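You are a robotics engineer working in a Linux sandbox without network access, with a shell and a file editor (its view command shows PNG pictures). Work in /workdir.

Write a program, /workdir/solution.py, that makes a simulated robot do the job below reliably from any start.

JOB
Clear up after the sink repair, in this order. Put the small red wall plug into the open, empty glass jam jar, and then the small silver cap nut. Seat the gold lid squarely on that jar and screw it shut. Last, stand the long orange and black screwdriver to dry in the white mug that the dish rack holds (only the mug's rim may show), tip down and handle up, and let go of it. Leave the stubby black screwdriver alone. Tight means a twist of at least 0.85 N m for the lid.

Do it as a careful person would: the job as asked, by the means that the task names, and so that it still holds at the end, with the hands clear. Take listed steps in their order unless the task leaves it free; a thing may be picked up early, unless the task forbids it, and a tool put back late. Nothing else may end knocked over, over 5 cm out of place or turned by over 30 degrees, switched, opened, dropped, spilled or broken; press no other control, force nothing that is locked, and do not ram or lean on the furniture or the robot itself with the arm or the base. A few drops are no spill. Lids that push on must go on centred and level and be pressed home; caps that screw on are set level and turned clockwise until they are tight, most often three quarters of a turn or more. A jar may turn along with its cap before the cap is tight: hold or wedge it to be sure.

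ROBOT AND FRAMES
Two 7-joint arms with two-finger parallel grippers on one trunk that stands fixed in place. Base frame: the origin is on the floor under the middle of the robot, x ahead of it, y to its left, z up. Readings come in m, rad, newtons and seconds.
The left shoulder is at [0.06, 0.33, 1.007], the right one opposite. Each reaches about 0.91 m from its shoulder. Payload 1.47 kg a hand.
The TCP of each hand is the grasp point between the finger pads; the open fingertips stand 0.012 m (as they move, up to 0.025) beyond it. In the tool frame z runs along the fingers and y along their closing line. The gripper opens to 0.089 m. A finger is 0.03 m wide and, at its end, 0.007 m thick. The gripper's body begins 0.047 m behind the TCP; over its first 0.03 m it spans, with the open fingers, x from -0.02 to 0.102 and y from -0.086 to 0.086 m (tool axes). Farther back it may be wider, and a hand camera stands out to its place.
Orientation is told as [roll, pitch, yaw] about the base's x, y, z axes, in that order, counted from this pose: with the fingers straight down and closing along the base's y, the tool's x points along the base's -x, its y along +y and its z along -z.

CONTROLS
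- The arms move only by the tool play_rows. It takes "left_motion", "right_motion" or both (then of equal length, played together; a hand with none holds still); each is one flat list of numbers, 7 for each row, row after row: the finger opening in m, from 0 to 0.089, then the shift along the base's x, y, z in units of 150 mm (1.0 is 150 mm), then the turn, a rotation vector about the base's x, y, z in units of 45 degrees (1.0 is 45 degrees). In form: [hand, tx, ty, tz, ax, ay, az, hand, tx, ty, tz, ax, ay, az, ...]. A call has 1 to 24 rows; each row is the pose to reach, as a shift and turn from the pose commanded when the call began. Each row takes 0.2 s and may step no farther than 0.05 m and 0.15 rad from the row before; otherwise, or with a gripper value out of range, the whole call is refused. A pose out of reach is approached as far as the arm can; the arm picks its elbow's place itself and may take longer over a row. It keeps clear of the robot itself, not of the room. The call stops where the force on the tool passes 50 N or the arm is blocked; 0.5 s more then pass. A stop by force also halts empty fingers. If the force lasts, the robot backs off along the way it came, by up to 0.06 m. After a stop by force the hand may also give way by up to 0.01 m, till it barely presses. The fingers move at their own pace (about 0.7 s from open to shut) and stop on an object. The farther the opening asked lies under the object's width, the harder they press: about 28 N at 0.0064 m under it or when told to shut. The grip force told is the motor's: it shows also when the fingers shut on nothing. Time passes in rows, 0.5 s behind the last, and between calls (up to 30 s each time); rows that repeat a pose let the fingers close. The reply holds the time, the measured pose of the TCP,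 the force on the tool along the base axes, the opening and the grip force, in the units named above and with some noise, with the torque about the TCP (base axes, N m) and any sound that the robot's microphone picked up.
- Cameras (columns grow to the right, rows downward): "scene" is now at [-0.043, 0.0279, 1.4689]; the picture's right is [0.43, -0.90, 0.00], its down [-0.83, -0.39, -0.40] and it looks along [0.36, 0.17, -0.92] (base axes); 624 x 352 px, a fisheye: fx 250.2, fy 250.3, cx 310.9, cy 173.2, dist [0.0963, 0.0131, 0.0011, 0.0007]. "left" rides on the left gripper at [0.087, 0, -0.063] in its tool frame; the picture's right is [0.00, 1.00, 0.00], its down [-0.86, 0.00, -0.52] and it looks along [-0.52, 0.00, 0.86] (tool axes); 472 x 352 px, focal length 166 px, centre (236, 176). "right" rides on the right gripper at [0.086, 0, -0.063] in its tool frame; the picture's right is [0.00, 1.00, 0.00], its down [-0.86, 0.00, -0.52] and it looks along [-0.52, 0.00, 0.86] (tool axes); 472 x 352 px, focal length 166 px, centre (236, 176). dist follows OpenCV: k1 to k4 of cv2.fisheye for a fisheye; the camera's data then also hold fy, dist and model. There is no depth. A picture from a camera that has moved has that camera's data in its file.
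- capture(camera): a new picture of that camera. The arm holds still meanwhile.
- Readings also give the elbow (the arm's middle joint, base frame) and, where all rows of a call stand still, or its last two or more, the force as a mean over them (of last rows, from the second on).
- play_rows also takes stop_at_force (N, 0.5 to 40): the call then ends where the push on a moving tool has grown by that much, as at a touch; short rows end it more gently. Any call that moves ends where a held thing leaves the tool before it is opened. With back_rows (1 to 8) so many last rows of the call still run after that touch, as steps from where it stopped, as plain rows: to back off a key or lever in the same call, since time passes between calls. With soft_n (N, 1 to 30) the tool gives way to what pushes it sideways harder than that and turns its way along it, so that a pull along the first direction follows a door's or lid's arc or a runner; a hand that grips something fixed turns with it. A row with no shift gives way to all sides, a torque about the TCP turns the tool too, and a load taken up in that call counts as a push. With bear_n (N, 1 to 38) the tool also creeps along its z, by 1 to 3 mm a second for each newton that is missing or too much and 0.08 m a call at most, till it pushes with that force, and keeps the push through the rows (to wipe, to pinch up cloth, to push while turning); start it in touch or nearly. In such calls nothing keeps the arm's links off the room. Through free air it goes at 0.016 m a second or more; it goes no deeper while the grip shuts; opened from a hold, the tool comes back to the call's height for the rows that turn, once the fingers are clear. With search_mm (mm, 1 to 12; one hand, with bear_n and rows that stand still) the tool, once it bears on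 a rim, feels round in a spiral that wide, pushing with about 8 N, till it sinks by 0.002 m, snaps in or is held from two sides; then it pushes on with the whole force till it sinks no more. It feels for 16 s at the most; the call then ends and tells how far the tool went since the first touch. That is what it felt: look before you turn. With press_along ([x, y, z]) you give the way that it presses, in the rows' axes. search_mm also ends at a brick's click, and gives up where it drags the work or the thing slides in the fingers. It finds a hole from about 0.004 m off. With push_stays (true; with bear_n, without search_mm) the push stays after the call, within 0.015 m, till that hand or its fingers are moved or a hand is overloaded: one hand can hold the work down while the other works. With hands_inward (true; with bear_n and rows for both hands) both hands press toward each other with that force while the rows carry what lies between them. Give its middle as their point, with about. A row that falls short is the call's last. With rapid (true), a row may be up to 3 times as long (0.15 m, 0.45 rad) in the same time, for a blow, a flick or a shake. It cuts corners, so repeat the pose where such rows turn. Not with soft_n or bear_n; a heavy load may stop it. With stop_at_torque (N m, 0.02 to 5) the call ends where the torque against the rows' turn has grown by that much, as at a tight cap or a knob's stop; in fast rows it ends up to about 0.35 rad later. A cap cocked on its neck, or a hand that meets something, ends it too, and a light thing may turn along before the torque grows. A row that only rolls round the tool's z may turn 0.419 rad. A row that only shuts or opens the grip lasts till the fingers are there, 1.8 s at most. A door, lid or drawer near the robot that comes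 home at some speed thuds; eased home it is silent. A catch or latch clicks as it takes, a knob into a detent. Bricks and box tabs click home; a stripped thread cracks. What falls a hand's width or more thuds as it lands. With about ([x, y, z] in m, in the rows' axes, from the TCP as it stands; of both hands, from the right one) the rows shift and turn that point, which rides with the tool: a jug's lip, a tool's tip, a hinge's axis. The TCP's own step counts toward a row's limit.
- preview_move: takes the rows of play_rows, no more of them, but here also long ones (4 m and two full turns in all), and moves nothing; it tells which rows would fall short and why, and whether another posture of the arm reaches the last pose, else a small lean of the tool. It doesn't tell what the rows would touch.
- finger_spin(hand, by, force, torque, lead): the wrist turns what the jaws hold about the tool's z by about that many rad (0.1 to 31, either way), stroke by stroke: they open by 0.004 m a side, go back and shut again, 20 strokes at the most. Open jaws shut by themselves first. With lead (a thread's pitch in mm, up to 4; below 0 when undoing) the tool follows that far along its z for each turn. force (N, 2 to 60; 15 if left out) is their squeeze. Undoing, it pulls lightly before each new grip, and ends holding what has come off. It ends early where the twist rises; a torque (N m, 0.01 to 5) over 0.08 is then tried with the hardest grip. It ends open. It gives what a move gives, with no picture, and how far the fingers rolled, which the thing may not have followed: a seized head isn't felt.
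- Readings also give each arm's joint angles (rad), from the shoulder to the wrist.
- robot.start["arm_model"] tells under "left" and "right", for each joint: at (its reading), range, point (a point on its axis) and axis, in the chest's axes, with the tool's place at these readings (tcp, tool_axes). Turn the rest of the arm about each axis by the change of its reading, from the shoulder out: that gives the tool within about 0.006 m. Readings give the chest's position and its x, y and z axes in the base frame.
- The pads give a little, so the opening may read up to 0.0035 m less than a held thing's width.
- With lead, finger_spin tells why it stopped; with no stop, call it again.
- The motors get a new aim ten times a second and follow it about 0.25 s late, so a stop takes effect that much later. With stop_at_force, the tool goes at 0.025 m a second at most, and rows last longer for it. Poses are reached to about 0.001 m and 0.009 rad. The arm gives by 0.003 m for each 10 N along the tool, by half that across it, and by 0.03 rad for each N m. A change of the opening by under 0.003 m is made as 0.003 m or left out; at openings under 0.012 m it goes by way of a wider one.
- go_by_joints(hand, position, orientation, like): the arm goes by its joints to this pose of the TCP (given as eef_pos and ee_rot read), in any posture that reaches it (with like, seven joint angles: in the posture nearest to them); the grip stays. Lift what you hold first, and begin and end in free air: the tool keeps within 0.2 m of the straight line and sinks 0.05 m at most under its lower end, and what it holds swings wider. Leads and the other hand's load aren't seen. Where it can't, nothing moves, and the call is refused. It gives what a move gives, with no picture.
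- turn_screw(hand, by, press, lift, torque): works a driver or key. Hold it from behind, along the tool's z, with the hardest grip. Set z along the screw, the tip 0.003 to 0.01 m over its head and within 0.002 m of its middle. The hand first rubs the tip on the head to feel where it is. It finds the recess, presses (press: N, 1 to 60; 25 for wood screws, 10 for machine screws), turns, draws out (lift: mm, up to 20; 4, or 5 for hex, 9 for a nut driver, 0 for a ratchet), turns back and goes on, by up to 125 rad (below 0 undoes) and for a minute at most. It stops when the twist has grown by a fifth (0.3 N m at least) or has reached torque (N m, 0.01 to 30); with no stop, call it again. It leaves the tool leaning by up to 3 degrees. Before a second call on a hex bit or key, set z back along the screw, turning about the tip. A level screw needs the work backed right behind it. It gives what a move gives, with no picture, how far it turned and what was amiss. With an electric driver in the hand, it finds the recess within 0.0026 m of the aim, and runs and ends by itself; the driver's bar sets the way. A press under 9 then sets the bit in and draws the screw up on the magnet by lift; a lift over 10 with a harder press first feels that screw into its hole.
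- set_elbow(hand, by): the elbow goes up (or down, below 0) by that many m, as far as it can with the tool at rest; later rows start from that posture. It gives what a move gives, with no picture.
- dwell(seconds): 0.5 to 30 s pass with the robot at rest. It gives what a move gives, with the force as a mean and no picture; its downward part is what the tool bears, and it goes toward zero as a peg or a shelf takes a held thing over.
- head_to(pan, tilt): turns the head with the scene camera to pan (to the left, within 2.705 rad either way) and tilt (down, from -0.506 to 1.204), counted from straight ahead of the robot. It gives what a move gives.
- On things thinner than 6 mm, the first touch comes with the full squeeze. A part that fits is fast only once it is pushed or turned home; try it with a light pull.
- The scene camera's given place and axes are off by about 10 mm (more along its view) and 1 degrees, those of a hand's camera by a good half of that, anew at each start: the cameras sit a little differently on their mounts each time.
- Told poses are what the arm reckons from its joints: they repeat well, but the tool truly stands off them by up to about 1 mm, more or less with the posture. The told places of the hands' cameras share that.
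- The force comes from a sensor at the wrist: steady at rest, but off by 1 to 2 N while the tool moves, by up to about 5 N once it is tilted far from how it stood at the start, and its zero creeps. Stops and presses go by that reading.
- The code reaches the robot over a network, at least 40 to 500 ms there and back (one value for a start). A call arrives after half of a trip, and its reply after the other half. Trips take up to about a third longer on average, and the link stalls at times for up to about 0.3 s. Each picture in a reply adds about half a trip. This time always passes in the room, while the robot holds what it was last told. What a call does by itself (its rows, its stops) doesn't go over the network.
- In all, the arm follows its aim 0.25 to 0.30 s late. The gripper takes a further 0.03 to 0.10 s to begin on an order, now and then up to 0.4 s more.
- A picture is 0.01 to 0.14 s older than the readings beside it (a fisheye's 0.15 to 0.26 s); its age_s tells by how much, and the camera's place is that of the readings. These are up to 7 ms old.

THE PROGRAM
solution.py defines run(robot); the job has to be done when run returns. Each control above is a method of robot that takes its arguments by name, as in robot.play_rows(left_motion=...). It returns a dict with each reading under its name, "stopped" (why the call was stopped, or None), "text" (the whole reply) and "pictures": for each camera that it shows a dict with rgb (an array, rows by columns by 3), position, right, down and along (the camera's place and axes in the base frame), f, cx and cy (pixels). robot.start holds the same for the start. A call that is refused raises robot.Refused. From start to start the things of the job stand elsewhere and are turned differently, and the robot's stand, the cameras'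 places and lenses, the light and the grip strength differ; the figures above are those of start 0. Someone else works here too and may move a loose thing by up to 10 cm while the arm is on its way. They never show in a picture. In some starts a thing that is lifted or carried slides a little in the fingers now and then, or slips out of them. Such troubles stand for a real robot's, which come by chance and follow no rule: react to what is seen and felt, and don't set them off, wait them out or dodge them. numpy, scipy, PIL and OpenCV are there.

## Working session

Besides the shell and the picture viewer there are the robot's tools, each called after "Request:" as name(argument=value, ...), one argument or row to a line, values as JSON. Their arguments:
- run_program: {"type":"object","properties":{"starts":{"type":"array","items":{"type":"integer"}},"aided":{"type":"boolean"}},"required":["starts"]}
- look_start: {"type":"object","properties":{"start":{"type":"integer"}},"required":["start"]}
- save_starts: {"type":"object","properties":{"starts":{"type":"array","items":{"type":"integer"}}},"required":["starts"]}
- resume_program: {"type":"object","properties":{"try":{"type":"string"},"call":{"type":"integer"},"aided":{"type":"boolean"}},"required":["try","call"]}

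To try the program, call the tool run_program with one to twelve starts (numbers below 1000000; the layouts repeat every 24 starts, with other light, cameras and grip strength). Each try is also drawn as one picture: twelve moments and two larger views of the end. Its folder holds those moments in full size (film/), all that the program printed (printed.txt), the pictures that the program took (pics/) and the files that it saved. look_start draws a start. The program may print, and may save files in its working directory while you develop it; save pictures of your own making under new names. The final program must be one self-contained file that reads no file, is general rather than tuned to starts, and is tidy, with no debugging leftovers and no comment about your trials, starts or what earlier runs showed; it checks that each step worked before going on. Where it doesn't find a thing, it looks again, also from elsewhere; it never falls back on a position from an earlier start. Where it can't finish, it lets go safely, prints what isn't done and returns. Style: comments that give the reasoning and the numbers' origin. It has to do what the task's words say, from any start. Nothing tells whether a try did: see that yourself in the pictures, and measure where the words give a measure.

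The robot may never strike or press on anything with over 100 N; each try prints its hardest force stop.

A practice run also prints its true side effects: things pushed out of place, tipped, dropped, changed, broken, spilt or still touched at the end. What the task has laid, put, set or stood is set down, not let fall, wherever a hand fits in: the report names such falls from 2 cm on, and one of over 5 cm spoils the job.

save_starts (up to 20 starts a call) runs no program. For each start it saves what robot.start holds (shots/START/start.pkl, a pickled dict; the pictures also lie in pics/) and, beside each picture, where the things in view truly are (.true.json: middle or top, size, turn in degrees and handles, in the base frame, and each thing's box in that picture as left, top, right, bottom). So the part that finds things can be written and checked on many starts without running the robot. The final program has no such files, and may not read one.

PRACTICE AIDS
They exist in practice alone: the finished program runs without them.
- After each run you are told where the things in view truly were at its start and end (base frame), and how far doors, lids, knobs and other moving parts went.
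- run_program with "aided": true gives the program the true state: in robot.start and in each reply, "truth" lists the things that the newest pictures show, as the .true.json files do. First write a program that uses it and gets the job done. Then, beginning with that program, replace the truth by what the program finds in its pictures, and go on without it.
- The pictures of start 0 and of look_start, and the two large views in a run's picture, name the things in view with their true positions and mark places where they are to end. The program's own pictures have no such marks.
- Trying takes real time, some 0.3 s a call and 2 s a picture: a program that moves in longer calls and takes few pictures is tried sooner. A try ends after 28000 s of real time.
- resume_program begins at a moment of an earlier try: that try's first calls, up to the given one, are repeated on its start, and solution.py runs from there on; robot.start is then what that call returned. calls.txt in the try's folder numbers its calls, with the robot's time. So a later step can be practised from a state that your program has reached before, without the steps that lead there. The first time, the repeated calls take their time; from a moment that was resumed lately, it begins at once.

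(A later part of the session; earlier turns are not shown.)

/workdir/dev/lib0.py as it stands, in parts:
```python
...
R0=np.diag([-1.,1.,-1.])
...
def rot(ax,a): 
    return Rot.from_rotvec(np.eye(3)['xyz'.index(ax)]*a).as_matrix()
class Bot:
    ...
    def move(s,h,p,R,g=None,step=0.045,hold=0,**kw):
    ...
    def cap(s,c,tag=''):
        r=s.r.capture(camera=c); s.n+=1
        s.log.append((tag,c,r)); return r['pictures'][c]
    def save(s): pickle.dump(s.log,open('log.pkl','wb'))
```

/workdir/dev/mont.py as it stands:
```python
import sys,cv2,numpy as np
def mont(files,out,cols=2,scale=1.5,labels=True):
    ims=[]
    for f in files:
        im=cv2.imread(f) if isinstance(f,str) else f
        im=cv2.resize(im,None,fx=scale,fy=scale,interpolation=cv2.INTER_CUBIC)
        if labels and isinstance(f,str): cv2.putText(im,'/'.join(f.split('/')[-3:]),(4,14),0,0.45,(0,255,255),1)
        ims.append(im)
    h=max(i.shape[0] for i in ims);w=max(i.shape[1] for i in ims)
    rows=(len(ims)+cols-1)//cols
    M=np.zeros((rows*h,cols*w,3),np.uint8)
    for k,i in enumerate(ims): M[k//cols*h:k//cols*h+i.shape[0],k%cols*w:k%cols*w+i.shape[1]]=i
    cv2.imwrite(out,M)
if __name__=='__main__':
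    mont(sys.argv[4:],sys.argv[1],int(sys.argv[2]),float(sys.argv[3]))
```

```bash
cd /workdir; ls -R runs/003_start0; cat runs/003_start0/calls.txt | cut -c1-200; head -60 runs/003_start0/printed.txt
```

```text
runs/003_start0:
calls.txt
film
film.png
log.pkl
pics
printed.txt
solution.py

runs/003_start0/film:
00_0s.png
01_5s.png
02_5s.png
03_7s.png
04_13s.png
05_13s.png
06_18s.png
07_18s.png
08_25s.png
09_30s.png
10_30s.png
11_32s.png

runs/003_start0/pics:
000_left.json
000_left.png
000_right.json
000_right.png
000_scene.json
000_scene.png
005_scene.json
005_scene.png
007_left.json
007_left.png
010_left.json
010_left.png
012_left.json
012_left.png
016_left.json
016_left.png
018_left.json
018_left.png
022_right.json
022_right.png
024_right.json
024_right.png
027_right.json
027_right.png
1 2.2 s play_rows
2 5.5 s play_rows
3 7.0 s head_to
4 7.1 s capture
5 10.4 s play_rows
6 10.6 s capture
7 12.9 s play_rows
8 13.0 s capture
9 14.2 s play_rows
10 14.3 s capture
11 15.7 s play_rows
12 17.9 s play_rows
13 18.1 s capture
14 19.2 s play_rows
15 19.3 s capture
16 21.6 s play_rows
17 25.1 s play_rows
18 25.3 s capture
19 27.4 s play_rows
20 27.5 s capture
21 29.0 s play_rows
22 30.1 s play_rows
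23 30.2 s capture
24 32.3 s play_rows
move left [0.25 0.5  1.25] err [-0.0007 -0.0006 -0.0001] 0.005 F [-0.1, 0.0, 0.6] j [1.154, -1.023, -0.496, 1.576, -0.651, 2.412, -2.782] pics []
time: 2.2
left_eef_pos: [0.2493, 0.4994, 1.2499]
left_ee_rot: [-0.005, -0.001, 0.0]
left_force: [-0.1, 0.0, 0.6]
left_moment: [-0.02, -0.03, 0.01]
left_grip_width: 0.0888
left_finger_force: 0.0
left_joint angles: [1.154, -1.023, -0.496, 1.576, -0.651, 2.412, -2.782]
left_elbow: [-0.0091, 0.547, 1.1991]
right_eef_pos: [0.2963, -0.1213, 1.2775]
right_ee_rot: [0.003, 0.002, 0.0]
right_force: [-0.1, -0.2, 0.1]
right_moment: [0.01, -0.02, -0.01]
right_grip_width: 0.0888
right_finger_force: 0.0
right_joint angles: [0.695, -0.29, 0.019, 1.4, 0.009, 2.03, -2.426]
right_elbow: [0.034, -0.3508, 1.3029]
left joints allow a turn about the tool's z of: [0.698, -6.283]
chest position: [-0.0, -0.0002, 1.007]
chest axes: [[1.0, -0.0001, 0.0], [0.0001, 1.0, 0.0003], [0.0, -0.0003, 1.0]]
head pan, tilt: [0.442, 1.155]
dict_keys(['stopped', 'text', 'time', 'left_eef_pos', 'left_ee_rot', 'left_force', 'left_moment', 'left_grip_width', 'left_finger_force', 'left_joint angles', 'left_elbow', 'right_eef_pos', 'right_ee_rot', 'right_force', 'right_moment', 'right_grip_width', 'right_finger_force', 'right_joint angles', 'right_elbow', "left joints allow a turn about the tool's z of", 'chest position', 'chest axes', 'head pan, tilt', 'truth', 'pictures'])
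move right [ 0.25 -0.5   1.25] err [0.     0.0008 0.0007] 0.003 F [0.0, -0.2, 0.2] j [1.148, -1.012, -0.497, 1.573, -0.649, 2.41, -2.789] pics []
time: 7.0
left_eef_pos: [0.2495, 0.4999, 1.2498]
left_ee_rot: [-0.002, 0.0, 0.0]
left_force: [-0.1, 0.1, 0.3]
left_moment: [-0.01, -0.03, 0.02]
left_grip_width: 0.0888
left_finger_force: 0.0
left_joint angles: [1.154, -1.019, -0.496, 1.576, -0.654, 2.414, -2.784]
left_elbow: [-0.0081, 0.5459, 1.2002]
right_eef_pos: [0.25, -0.4992, 1.2507]
right_ee_rot: [0.002, 0.0, 0.0]
right_force: [0.0, 0.1, -0.1]
right_moment: [-0.01, -0.01, 0.0]
right_grip_width: 0.0888
right_finger_force: 0.0
right_joint angles: [1.148, -1.012, -0.497, 1.573, -0.649, 2.41, -2.789]
right_elbow: [-0.0092, -0.545, 1.201]
chest position: [-0.0, -0.0, 1.007]
chest axes: [[1.0, 0.0, 0.0], [0.0, 1.0, 0.0], [0.0, 0.0, 1.0]]
head pan, tilt: [-0.002, 0.649] []
taken
move left [0.45 0.2  1.25] err [0.0003 0.002  0.0004] 0.004 F [-0.6, 0.7, -0.1] j [1.656, -0.099, -1.22, 1.229, -0.103, 1.948, -2.742] pics []
move left [0.6  0.2  1.25] err [ 0.0001 -0.0022  0.    ] 0.003 F [0.1, 0.4, 0.3] j [1.004, 0.333, -1.051, 1.03, 0.281, 1.63, -3.061] pics []
STOP stopped in row 2 (left hand): the force on the tool passed its limit at 50 N (the readings are from after the stop); the commanded pose is now the measured one
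move left [0.66 0.2  1.2 ] err [-0.0426 -0.005   0.0363] 0.074 F [0.1, 0.3, 0.5] j [0.831, 0.387, -0.887, 0.949, 0.291, 1.651, -3.054] pics []
move left [0.5 0.2 1.2] err [-0.0005  0.0006 -0.0007] 0.007 F [-0.6, 0.1, -0.4] j [1.08, 0.054, -0.833, 1.319, 0.037, 1.784, -2.887] pics []
move left [0.5  0.1  1.08] err [0.0007 0.0011 0.0007] 0.006 F [-0.3, 0.2, 0.3] j [1.145, 0.086, -0.705, 1.635, 0.059, 1.445, -2.71] pics []
move left [0.45 0.1  1.03] err [-0.0002 -0.0005 -0.0001] 0.002 F [-0.6, 0.3, 0.4] j [1.197, -0.11, -0.63, 1.957, -0.068, 1.274, -2.553] pics []
move left [0.35 0.4  1.2 ] err [ 0.0002  0.0009 -0.0008] 0.006 F [-0.2, -0.1, -0.5] j [1.016, -0.764, -0.628, 1.789, -0.454, 1.969, -2.798] pics []
move right [ 0.45 -0.1   1.2 ] err [-0.0002 -0.0025  0.0005] 0.003 F [-0.2, 0.0, -0.3] j [1.482, 0.028, -0.979, 1.34, 0.028, 1.785, -2.632] pics []
move right [ 0.42 -0.1   1.1 ] err [ 0.0005  0.0016 -0.0009] 0.004 F [0.0, -0.1, -0.3] j [1.552, -0.269, -0.841, 1.838, -0.202, 1.485, -2.393] pics []
move right [ 0.55  -0.064  1.1  ] err [ 0.      0.0002 -0.0005] 0.005 F [0.1, -0.1, -0.6] j [1.183, 0.456, -0.979, 1.251, 0.372, 1.623, -2.866] pics []
move right [ 0.55  -0.064  1.02 ] err [ 0.0001 -0.0006  0.0008] 0.007 F [0.0, 0.4, 0.0] j [1.281, 0.438, -1.0, 1.522, 0.372, 1.386, -2.894] pics []
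move right [ 0.55  -0.064  1.15 ] err [-0.0007  0.0001 -0.001 ] 0.003 F [-0.1, -0.3, -0.5] j [1.065, 0.515, -0.963, 0.998, 0.431, 1.808, -2.864] pics []
```

View /workdir/runs/003_start0/film.png

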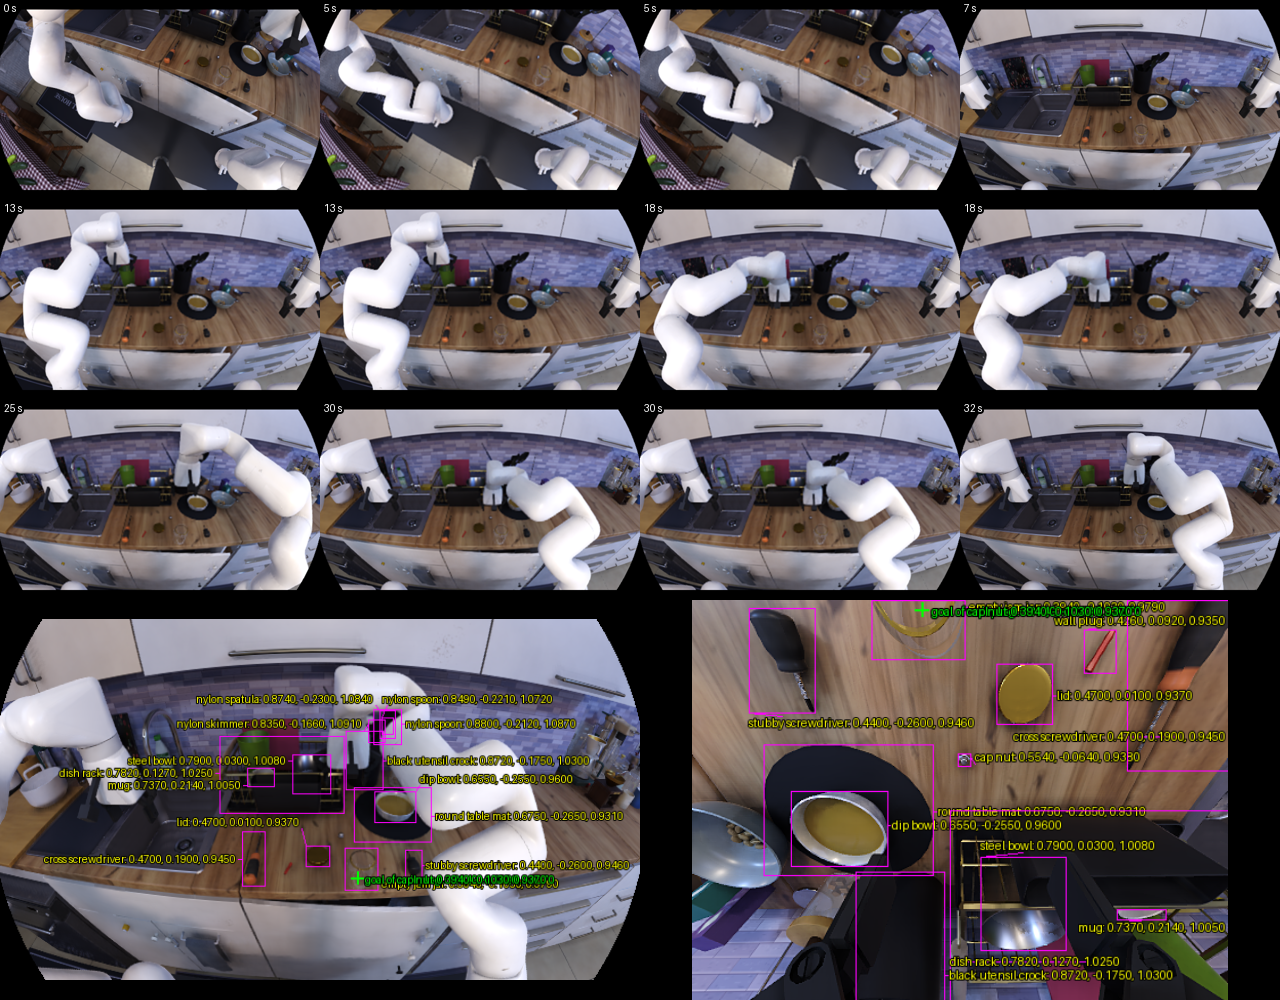

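```bash
cd /workdir; P=runs/003_start0/pics; python3 dev/mont.py /tmp/a.png 1 3 $P/005_scene.png;  python3 dev/mont.py /tmp/b.png 2 2 $P/007_left.png $P/010_left.png $P/012_left.png $P/016_left.png; python3 dev/mont.py /tmp/c.png 2 2 $P/018_left.png $P/022_right.png $P/024_right.png $P/027_right.png
```

```text
(no output)
```

View /tmp/a.png

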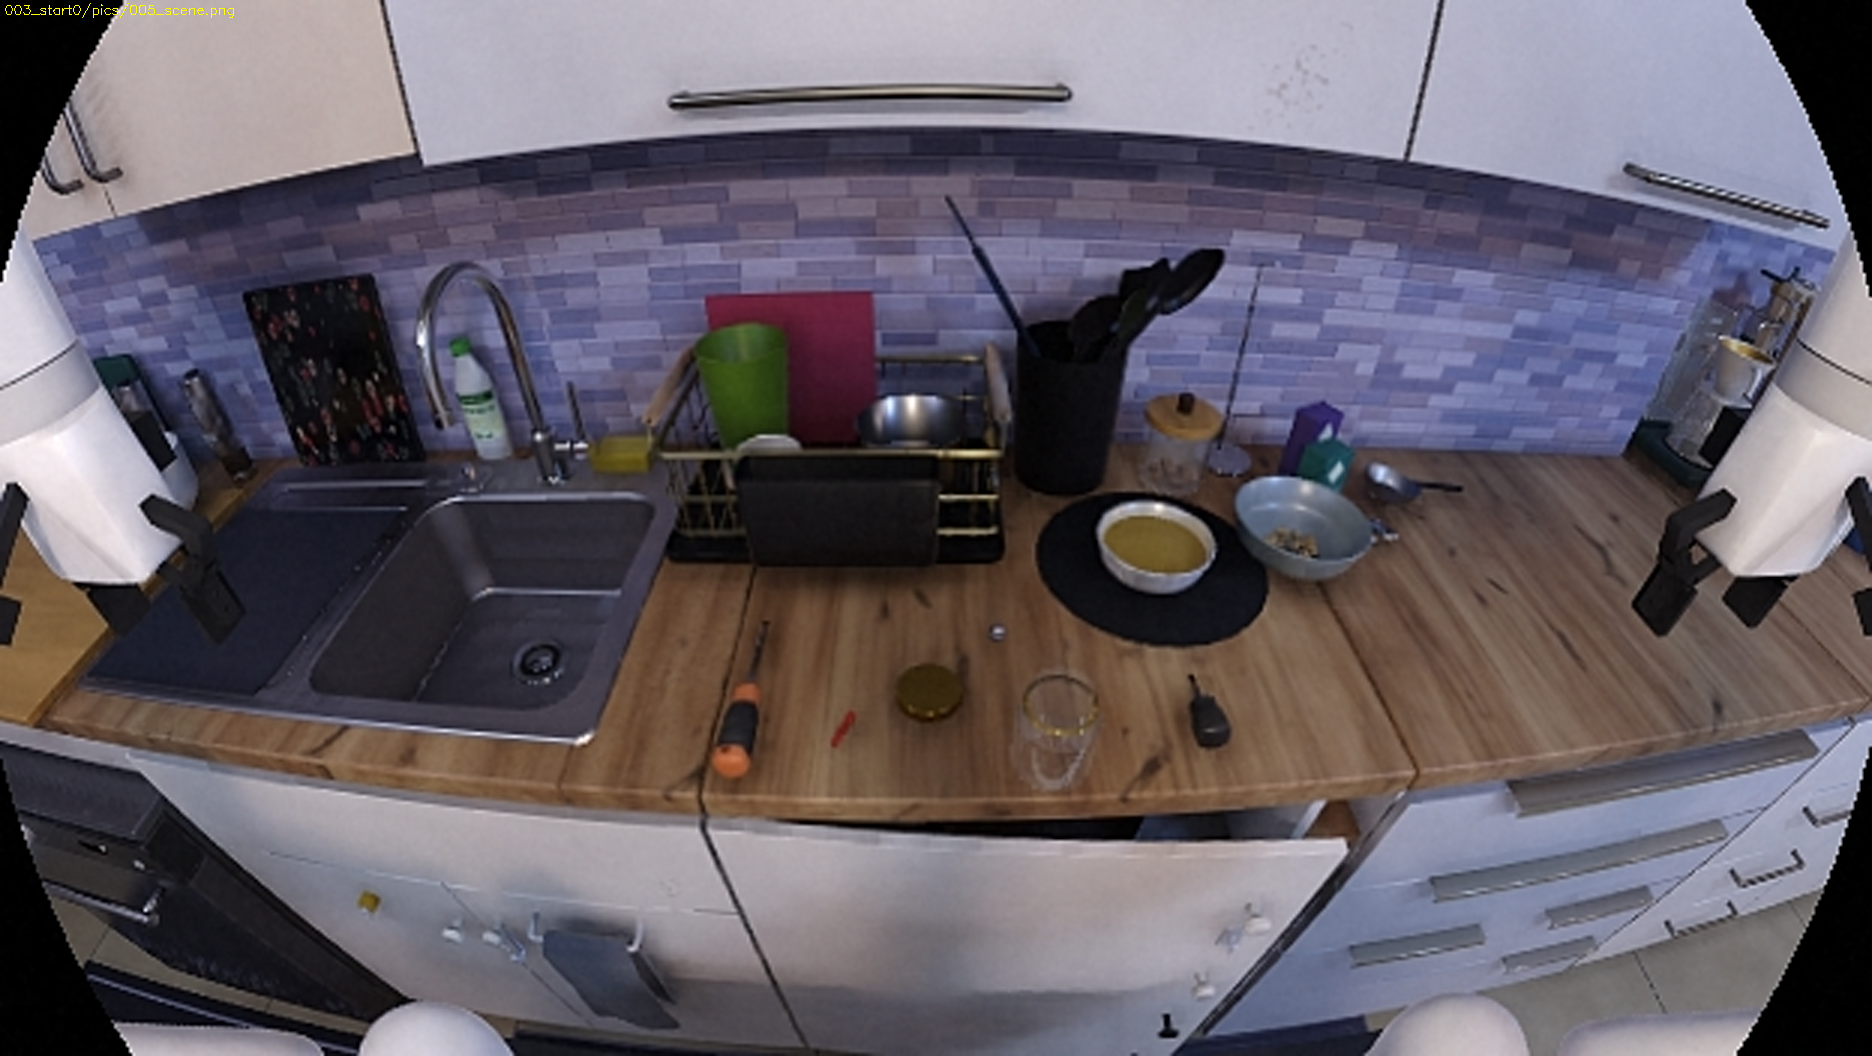

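View /tmp/b.png

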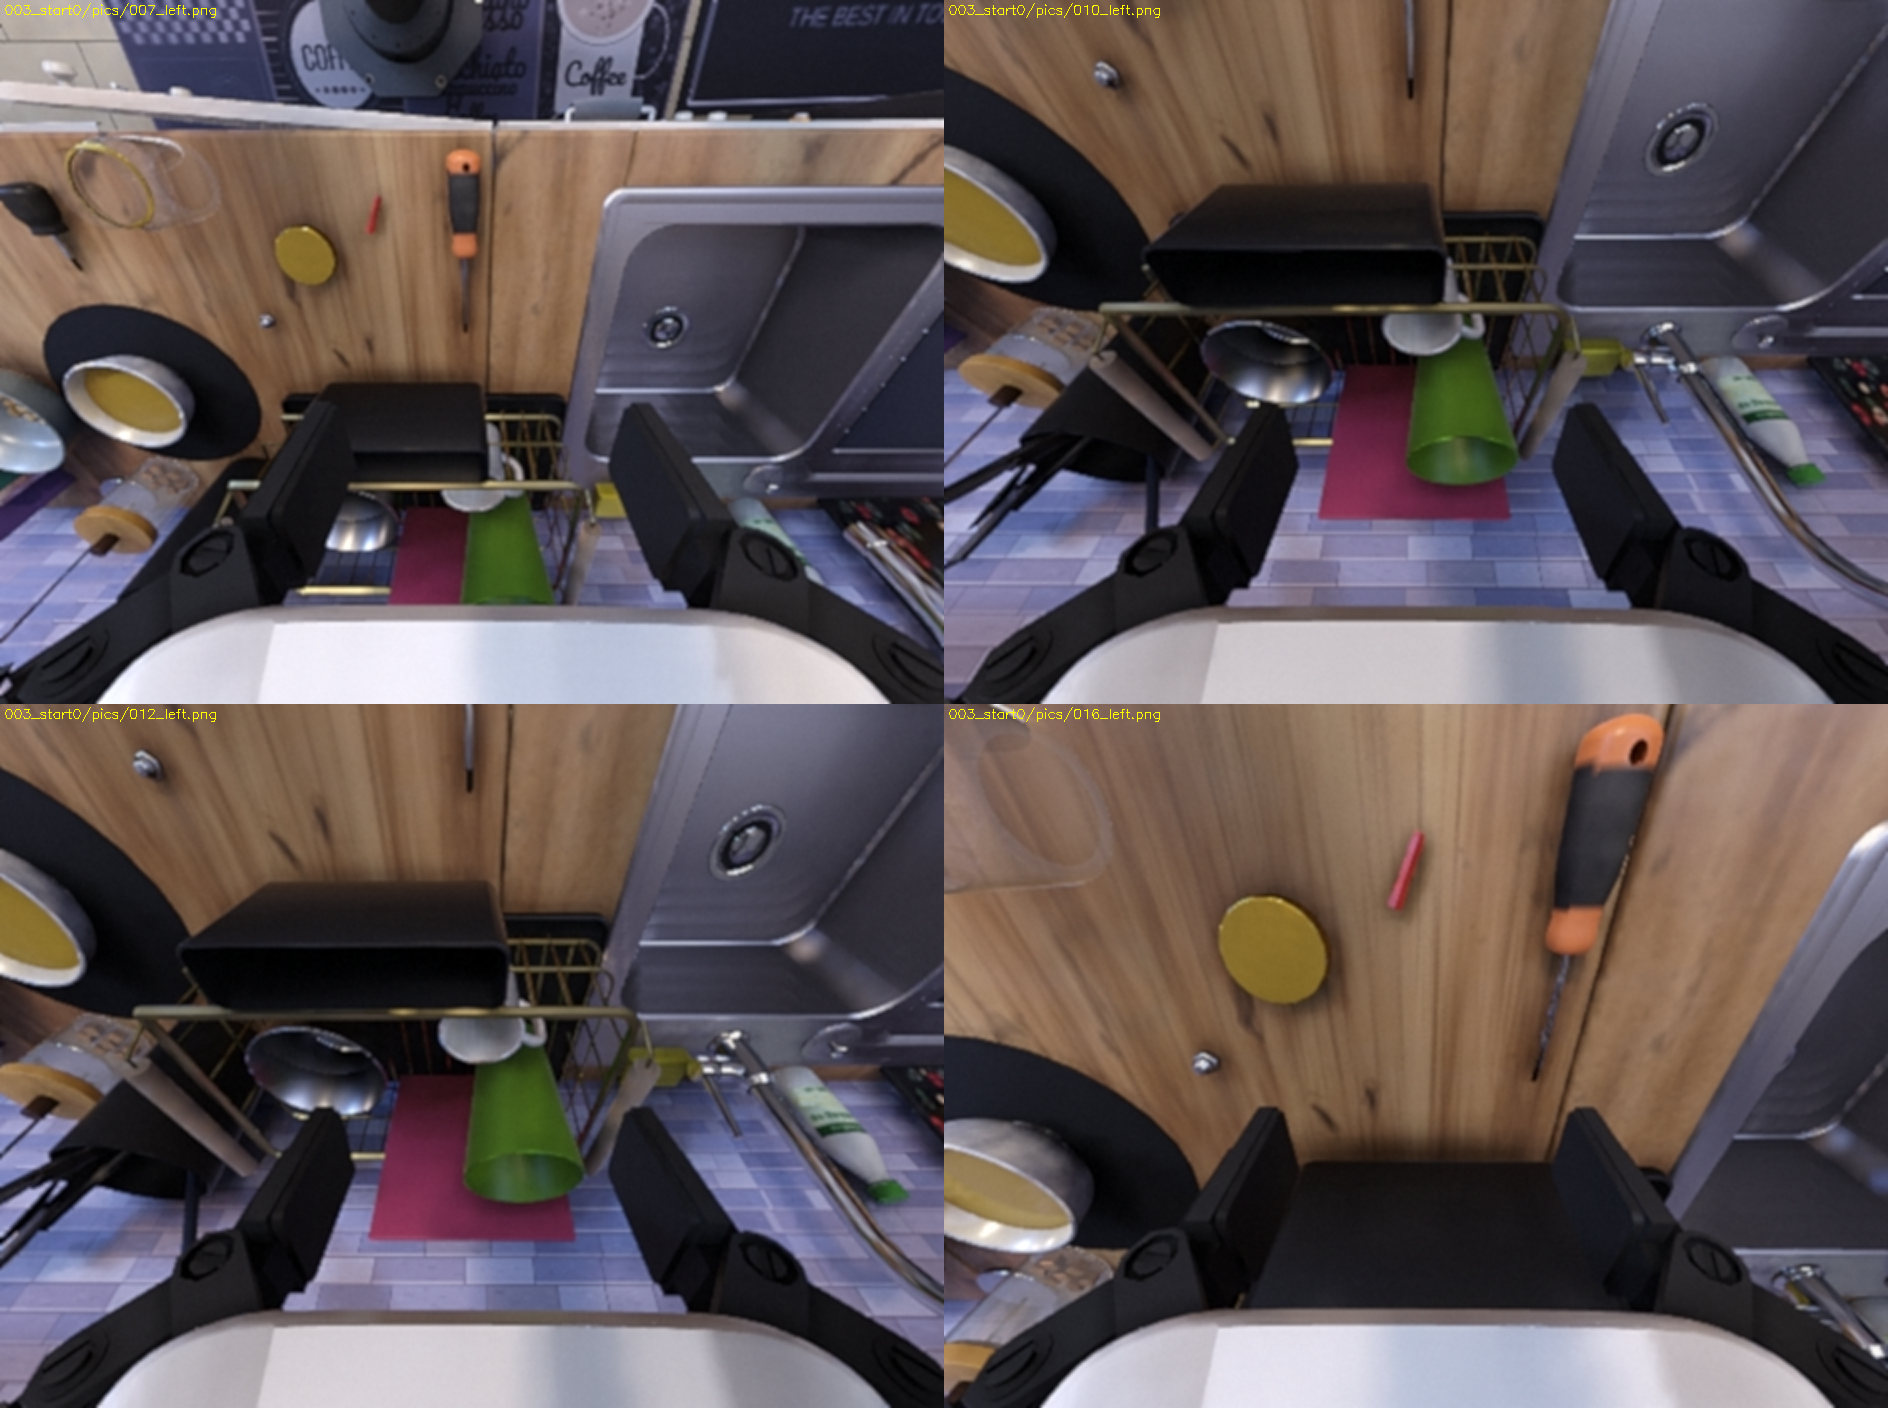

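View /tmp/c.png

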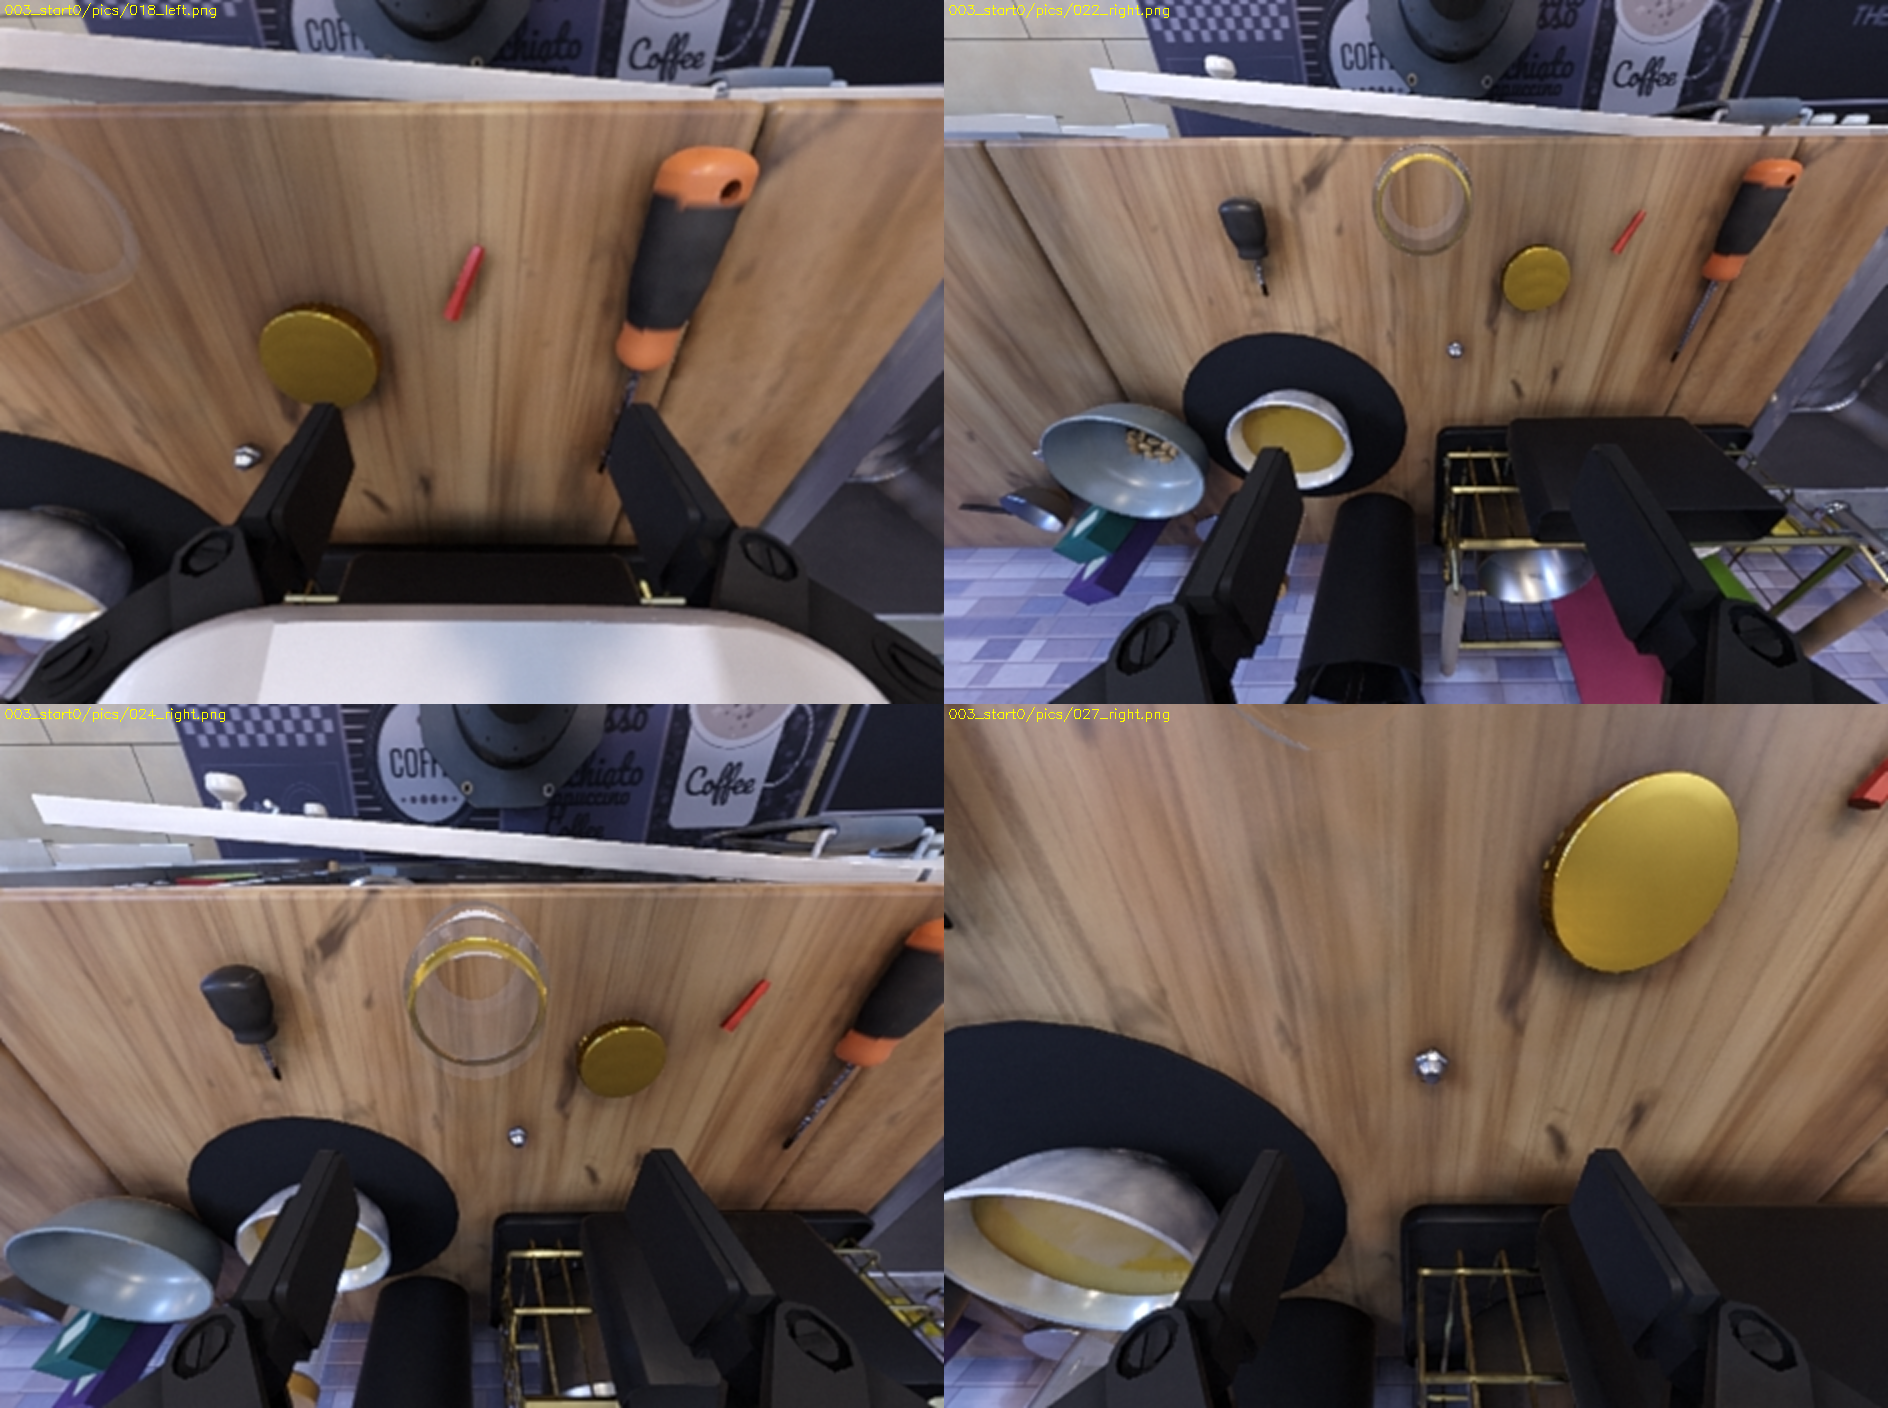

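```bash
cd /workdir; cat > dev/kin.py <<'E'
import numpy as np, pickle
from scipy.spatial.transform import Rotation as Rot
class Kin:
    def __init__(s,m,chest=(0,0,1.007)):
        s.at=np.array(m['at']); s.lo,s.hi=np.array(m['range']).T
        s.pt=np.array(m['point'])+chest; s.ax=np.array(m['axis']); s.ax/=np.linalg.norm(s.ax,axis=1)[:,None]
        s.tcp=np.array(m['tcp'])+chest; s.R=np.array(m['tool_axes']).T
    def fk(s,q):
        R=np.eye(3);t=np.zeros(3);P=[];A=[]
        Rs=Rot.from_rotvec(s.ax*(np.array(q)-s.at)[:,None]).as_matrix()
        for i in range(7):
            P.append(R@s.pt[i]+t);A.append(R@s.ax[i])
            t=t+R@(s.pt[i]-Rs[i]@s.pt[i]);R=R@Rs[i]
        return R@s.tcp+t,R@s.R,np.array(P),np.array(A)
    def ik(s,p,R,q0,it=80,m=0.03):
        q=np.array(q0,float)
        for _ in range(it):
            pp,RR,P,A=s.fk(q)
            e=np.r_[p-pp,0.3*Rot.from_matrix(R@RR.T).as_rotvec()]
            if np.linalg.norm(e)<3e-4: return q
            J=np.r_[np.cross(A,pp-P).T,0.3*A.T]
            d=J.T@np.linalg.solve(J@J.T+1e-4*np.eye(6),e)
            d*=min(1,0.4/np.abs(d).max())
            q=np.clip(q+d,s.lo+m,s.hi-m)
        return None
d0=pickle.load(open('/workdir/shots/0/start.pkl','rb'))
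K={h:Kin(d0['arm_model'][h]) for h in('left','right')}
if __name__=='__main__':
    np.set_printoptions(precision=3,suppress=True)
    for h,q in(('left',[0.831, 0.387, -0.887, 0.949, 0.291, 1.651, -3.054]),('left',[1.197, -0.11, -0.63, 1.957, -0.068, 1.274, -2.553]),('right',[1.281, 0.438, -1.0, 1.522, 0.372, 1.386, -2.894]),('right',[0]*7),('left',[0]*7)):
        p,R,P,A=K[h].fk(q);print(h,p);print(R);print(np.c_[P,A])
E
python3 dev/kin.py
```

```text
left [0.617 0.194 1.236]
[[-0.963  0.001  0.27 ]
 [ 0.001  1.     0.   ]
 [-0.27   0.001 -0.963]]
[[ 0.06   0.33   1.007  0.     0.    -1.   ]
 [ 0.06   0.33   1.007  0.739  0.674  0.   ]
 [ 0.135  0.248  1.278 -0.254  0.279 -0.926]
 [ 0.185  0.253  1.266 -0.017  0.956  0.293]
 [ 0.478  0.201  1.453 -0.934  0.089 -0.346]
 [ 0.478  0.201  1.453  0.085  0.996  0.025]
 [ 0.577  0.194  1.38  -0.27  -0.     0.963]]
left [0.45  0.099 1.03 ]
[[-1.     0.001  0.   ]
 [ 0.001  1.     0.   ]
 [-0.     0.    -1.   ]]
[[ 0.06   0.33   1.007  0.     0.    -1.   ]
 [ 0.06   0.33   1.007  0.931  0.365  0.   ]
 [ 0.048  0.36   1.298  0.04  -0.102 -0.994]
 [ 0.092  0.332  1.303  0.538  0.84  -0.065]
 [ 0.386  0.142  1.277 -0.795  0.532  0.292]
 [ 0.386  0.142  1.277  0.556  0.831  0.   ]
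 [ 0.45   0.099  1.18  -0.    -0.     1.   ]]
right [ 0.55  -0.064  1.021]
[[-1.    -0.008 -0.001]
 [-0.008  1.     0.   ]
 [ 0.001  0.    -1.   ]]
[[ 0.06  -0.33   1.007  0.     0.     1.   ]
 [ 0.06  -0.33   1.007 -0.958  0.286  0.   ]
 [ 0.096 -0.211  1.272  0.121  0.407  0.906]
 [ 0.145 -0.199  1.26  -0.3    0.885 -0.357]
 [ 0.477 -0.083  1.268  0.951  0.248 -0.185]
 [ 0.477 -0.083  1.268 -0.252  0.968  0.   ]
 [ 0.55  -0.064  1.171 -0.001  0.    -1.   ]]
right [-0.041 -0.33   1.889]
[[-1.  0.  0.]
 [-0. -1.  0.]
 [ 0.  0.  1.]]
[[ 0.06  -0.33   1.007  0.     0.     1.   ]
 [ 0.06  -0.33   1.007 -0.     1.     0.   ]
 [ 0.06  -0.33   1.3    0.     0.     1.   ]
 [ 0.113 -0.33   1.3   -0.     1.     0.   ]
 [ 0.035 -0.33   1.643  0.    -0.     1.   ]
 [ 0.035 -0.33   1.643 -0.     1.    -0.   ]
 [-0.041 -0.33   1.739  0.     0.     1.   ]]
left [-0.041  0.33   1.889]
[[-1.  0.  0.]
 [-0. -1.  0.]
 [ 0.  0.  1.]]
[[ 0.06   0.33   1.007  0.     0.    -1.   ]
 [ 0.06   0.33   1.007  0.     1.     0.   ]
 [ 0.06   0.33   1.3    0.    -0.    -1.   ]
 [ 0.112  0.33   1.3   -0.     1.    -0.   ]
 [ 0.035  0.33   1.642 -0.    -0.    -1.   ]
 [ 0.035  0.33   1.642 -0.     1.    -0.   ]
 [-0.041  0.33   1.739 -0.    -0.    -1.   ]]
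```

```bash
cd /workdir; cat dev/lib0.py > solution.py; cat >> solution.py <<'E'
def T(yaw=0,pitch=0,roll=0):
    # yaw about base z; pitch>0 swings the fingers away from the camera's side
    return rot('z',yaw)@rot('y',-pitch)@rot('x',roll)@R0
def run(robot):
    b=Bot(robot)
    b.move('left',[0.25,0.5,1.25],R0)
    b.move('right',[0.25,-0.5,1.25],R0)
    robot.head_to(pan=0.0,tilt=0.65); b.cap('scene','s')
    for h,s in(('left',1),('right',-1)):
        for p,R in [([0.47,0.1*s,1.2],T(0,-0.35)),([0.5,0.03*s,1.13],T(0,0.1)),([0.45,0.1*s,1.13],T(0.9*s,-0.2)),([0.45,0.0,1.14],T(1.7*s,0.1)),([0.47,0.0,1.14],T(2.6*s,-0.2)),([0.45,0.12*s,1.13],T(0,-0.1,-0.4*s))]:
            b.move(h,p,R,hold=1); b.cap(h,'cal')
        if h=='left':
            for p,R in [([0.5,0.2,1.25],T(0,0.5)),([0.5,0.1,1.25],T(0,1.0)),([0.45,0.3,1.25],T(-0.3,1.1)),([0.55,0.2,1.25],T(0,0.0)),([0.68,0.2,1.22],T(0,0.8))]:
                b.move(h,p,R,hold=1); b.cap(h,'env')
            b.cap('scene','s')
            b.move(h,[0.5,0.2,1.22],T(0,0.8))
        b.move(h,[0.25,0.5*s,1.25],R0)
    # the hands look at each other
    b.move('right',[0.42,-0.12,1.2],T(0,0)); 
    b.move('left',[0.42,0.12,1.25],T(0,0)); 
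    b.move('left',[0.42,0.05,1.25],T(0,0.5,-1.3)); b.cap('left','hand')
    b.move('right',[0.42,-0.12,1.2],T(-1.57,0)); b.cap('left','hand')
    b.move('right',[0.42,-0.12,1.2],T(-1.57,0),g=0.009,hold=5); b.cap('left','hand'); b.cap('right','hand')
    b.move('right',[0.42,-0.12,1.2],T(-3.14,0)); b.cap('left','hand'); b.cap('scene','hand')
    b.save()
E
```

```text
(no output)
```

Request:
run_program(
  starts=[0],
  aided=true,
)

```text
start 0: the program ran to its end; ended at 77 s after 54 calls; force stops 0; side effects: none; picture: runs/004_start0/film.png
truly, at the start (base frame, m): wall plug middle [0.426, 0.092, 0.935], turned -113.0 degrees; empty jam jar middle [0.394, -0.103, 0.979], turned -117.0 degrees; cap nut middle [0.554, -0.064, 0.938], turned -40.0 degrees; cross screwdriver middle [0.47, 0.19, 0.945], turned 0.0 degrees; lid middle [0.47, 0.01, 0.937], turned 0.0 degrees; stubby screwdriver middle [0.44, -0.26, 0.946], turned 0.0 degrees; mug middle [0.737, 0.214, 1.005], turned 100.0 degrees
truly, at the end (base frame, m): wall plug middle [0.426, 0.092, 0.935], turned -113.0 degrees; empty jam jar middle [0.394, -0.103, 0.979], turned -117.0 degrees; cap nut middle [0.554, -0.064, 0.938], turned -40.0 degrees; cross screwdriver middle [0.47, 0.19, 0.945], turned 0.0 degrees; stubby screwdriver middle [0.44, -0.26, 0.946], turned 0.0 degrees; lid middle [0.47, 0.01, 0.937], turned 0.0 degrees; dip bowl middle [0.655, -0.255, 0.96], turned 0.0 degrees; round table mat middle [0.675, -0.265, 0.931], turned 0.0 degrees; nylon skimmer middle [0.835, -0.166, 1.091], turned -74.0 degrees; nylon ladle middle [0.837, -0.215, 1.114], turned -55.0 degrees; dish rack middle [0.782, 0.127, 1.025], turned 0.0 degrees; glass wall cupboard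 flap middle [0.638, 0.025, 1.638], turned to 0.0 degrees (shut 0.0, open 85.0); steel bowl middle [0.79, 0.03, 1.008], turned 0.0 degrees
truly, parts that move: glass wall cupboard flap turns from 0 (shut) to 85 (open) degrees: 0 at the start, 0 to 0 on the way, 0 at the end; sink tap spout turns from 0 (shut) to 60 (open) degrees: 0 at the start, 0 to 0 on the way, 0 at the end; sink tap lever turns from 0 (shut) to 40 (open) degrees: 0 at the start, 0 to 0 on the way, 0 at the end
0.485, -3.065] pics []
move left [0.55 0.2  1.25] err [-0.0012  0.0003 -0.0011] 0.017 F [-0.5, 1.0, 0.3] j [3.075, -0.604, -2.03, 0.464, -0.716, 2.229, -2.676] pics []
move left [0.68 0.2  1.22] err [-0.0002 -0.0004 -0.0005] 0.01 F [0.9, 0.6, 0.7] j [2.1, -0.581, -1.382, 1.583, -1.134, 1.068, -2.321] pics []
move left [0.5  0.2  1.22] err [-0.0004 -0.0001  0.    ] 0.006 F [1.1, 0.5, 0.5] j [1.545, -0.824, -0.646, 2.089, -1.129, 1.295, -2.119] pics []
move left [0.25 0.5  1.25] err [ 0.0002 -0.0002  0.0006] 0.014 F [-0.2, 0.3, 0.3] j [1.229, -1.051, -0.478, 1.559, -0.674, 2.454, -2.728] pics []
move right [ 0.47 -0.1   1.2 ] err [-0.0026 -0.0048  0.    ] 0.009 F [1.2, -0.7, -1.1] j [0.614, 0.705, -0.939, 0.358, 0.836, 2.517, -2.782] pics []
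move right [ 0.5  -0.03  1.13] err [-0.001 -0.002  0.   ] 0.006 F [-0.4, 0.2, 0.0] j [1.707, 0.485, -1.485, 1.407, 0.463, 1.58, -2.854] pics []
move right [ 0.45 -0.1   1.13] err [0.0004 0.0001 0.    ] 0.004 F [0.5, -1.1, -0.5] j [1.847, 0.48, -1.82, 1.571, 0.632, 1.798, -2.164] pics []
move right [0.45 0.   1.14] err [-0.0001  0.0004 -0.0004] 0.003 F [0.0, 0.7, 0.1] j [1.625, 0.789, -1.702, 1.178, 0.754, 1.969, -1.227] pics []
move right [0.47 0.   1.14] err [ 0.0002 -0.0006  0.001 ] 0.005 F [-0.1, 0.0, 0.0] j [1.808, 0.925, -1.986, 1.501, 1.007, 1.766, -0.475] pics []
move right [ 0.45 -0.12  1.13] err [-0.0001  0.0008 -0.0006] 0.004 F [0.8, -2.3, -1.1] j [2.3, 0.297, -2.211, 1.785, 0.646, 1.611, -3.06] pics []
move right [ 0.25 -0.5   1.25] err [ 0.1345  0.2592 -0.0807] 0.279 F [0.9, -1.5, -0.9] j [3.061, 0.408, -3.042, 1.871, 0.314, 1.733, -3.06] pics []
move right [ 0.42 -0.12  1.2 ] err [ 0.0005 -0.0004  0.0005] 0.006 F [0.1, 0.5, 0.0] j [2.655, 0.173, -2.265, 1.471, 0.134, 1.787, -2.731] pics []
move left [0.42 0.12 1.25] err [0.     0.0012 0.    ] 0.004 F [-0.5, 0.2, 0.4] j [1.604, -0.031, -1.044, 1.216, -0.03, 1.937, -2.588] pics []
move left [0.42 0.05 1.25] err [ 0.0005 -0.001   0.0005] 0.001 F [-1.9, 0.4, 0.0] j [1.777, -1.175, -0.918, 2.327, -0.197, 0.476, -2.737] pics []
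move right [ 0.42 -0.12  1.2 ] err [-0.0003  0.0004  0.0001] 0.006 F [-0.4, 0.3, -0.6] j [2.374, 0.279, -2.096, 1.478, 0.243, 1.798, -1.257] pics []
move right [ 0.42 -0.12  1.2 ] err [ 0.0006 -0.0005  0.    ] 0.006 F [0.0, 0.1, -0.4] j [2.368, 0.271, -2.094, 1.475, 0.246, 1.801, -1.258] pics []
move right [ 0.42 -0.12  1.2 ] err [ 0.0002 -0.0003  0.0002] 0.004 F [0.0, -0.4, 0.0] j [2.033, 0.511, -2.028, 1.456, 0.485, 1.892, 0.108] pics []
```

```bash
cd /workdir; cat runs/004_start0/printed.txt | head -16; P=runs/004_start0/pics; ls $P/*.png | tr '\n' ' '; python3 dev/mont.py /tmp/a.png 4 1 $(ls $P/*_left.png | sed -n 2,12p) $(ls $P/*_right.png | sed -n 2,7p);  python3 dev/mont.py /tmp/b.png 2 2 $(ls $P/*_left.png | tail -4) $(ls $P/*_right.png | tail -1)
```

```text
move left [0.25 0.5  1.25] err [-0.0002 -0.0003 -0.0002] 0.005 F [0.0, 0.0, 0.3] j [1.155, -1.023, -0.496, 1.574, -0.653, 2.412, -2.782] pics []
move right [ 0.25 -0.5   1.25] err [-0.0001  0.0005 -0.0001] 0.002 F [-0.1, -0.1, -0.2] j [1.148, -1.016, -0.497, 1.576, -0.649, 2.41, -2.787] pics []
move left [0.47 0.1  1.2 ] err [-0.0034  0.0053  0.001 ] 0.014 F [-1.7, 0.4, 0.2] j [0.63, 0.689, -0.908, 0.386, 0.785, 2.501, -2.791] pics []
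move left [0.5  0.03 1.13] err [ 0.      0.001  -0.0006] 0.009 F [-0.3, 0.4, 0.1] j [1.686, 0.473, -1.454, 1.398, 0.45, 1.581, -2.845] pics []
move left [0.45 0.1  1.13] err [ 0.0008 -0.0004  0.0007] 0.004 F [-0.6, 0.2, -0.1] j [1.857, 0.45, -1.806, 1.571, 0.609, 1.784, -2.145] pics []
move left [0.45 0.   1.14] err [-0.0004  0.0002 -0.0006] 0.004 F [-0.2, 0.5, 0.2] j [1.625, 0.768, -1.672, 1.176, 0.724, 1.958, -1.21] pics []
move left [0.47 0.   1.14] err [0.0005 0.001  0.0005] 0.007 F [-0.3, 0.0, 0.2] j [1.819, 0.908, -1.969, 1.499, 0.979, 1.749, -0.459] pics []
move left [0.45 0.12 1.13] err [-0.0008 -0.001  -0.0003] 0.005 F [-1.3, -0.3, 0.2] j [2.3, 0.295, -2.211, 1.782, 0.644, 1.614, -3.061] pics []
move left [0.5  0.2  1.25] err [0.0002 0.0004 0.0001] 0.005 F [0.4, 0.0, 0.5] j [2.574, 0.466, -2.498, 1.742, 0.236, 1.274, -3.063] pics []
move left [0.5  0.1  1.25] err [-0.0004 -0.0004 -0.0003] 0.003 F [0.7, 0.3, 1.1] j [2.604, 0.796, -2.323, 2.122, 0.358, 0.632, -2.909] pics []
move left [0.45 0.3  1.25] err [ 0.0277 -0.1112  0.0003] 0.187 F [0.6, 0.3, 0.5] j [3.058, 0.782, -2.793, 2.368, 0.183, 0.485, -3.065] pics []
move left [0.55 0.2  1.25] err [-0.0012  0.0003 -0.0011] 0.017 F [-0.5, 1.0, 0.3] j [3.075, -0.604, -2.03, 0.464, -0.716, 2.229, -2.676] pics []
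move left [0.68 0.2  1.22] err [-0.0002 -0.0004 -0.0005] 0.01 F [0.9, 0.6, 0.7] j [2.1, -0.581, -1.382, 1.583, -1.134, 1.068, -2.321] pics []
move left [0.5  0.2  1.22] err [-0.0004 -0.0001  0.    ] 0.006 F [1.1, 0.5, 0.5] j [1.545, -0.824, -0.646, 2.089, -1.129, 1.295, -2.119] pics []
move left [0.25 0.5  1.25] err [ 0.0002 -0.0002  0.0006] 0.014 F [-0.2, 0.3, 0.3] j [1.229, -1.051, -0.478, 1.559, -0.674, 2.454, -2.728] pics []
move right [ 0.47 -0.1   1.2 ] err [-0.0026 -0.0048  0.    ] 0.009 F [1.2, -0.7, -1.1] j [0.614, 0.705, -0.939, 0.358, 0.836, 2.517, -2.782] pics []
runs/004_start0/pics/000_left.png runs/004_start0/pics/000_right.png runs/004_start0/pics/000_scene.png runs/004_start0/pics/005_scene.png runs/004_start0/pics/007_left.png runs/004_start0/pics/009_left.png runs/004_start0/pics/012_left.png runs/004_start0/pics/014_left.png runs/004_start0/pics/017_left.png runs/004_start0/pics/020_left.png runs/004_start0/pics/022_left.png runs/004_start0/pics/024_left.png runs/004_start0/pics/027_left.png runs/004_start0/pics/029_left.png runs/004_start0/pics/032_left.png runs/004_start0/pics/033_scene.png runs/004_start0/pics/038_right.png runs/004_start0/pics/040_right.png runs/004_start0/pics/043_right.png runs/004_start0/pics/045_right.png runs/004_start0/pics/048_right.png runs/004_start0/pics/050_right.png runs/004_start0/pics/057_left.png runs/004_start0/pics/059_left.png runs/004_start0/pics/062_left.png runs/004_start0/pics/063_right.png runs/004_start0/pics/065_left.png runs/004_start0/pics/066_scene.png 
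```

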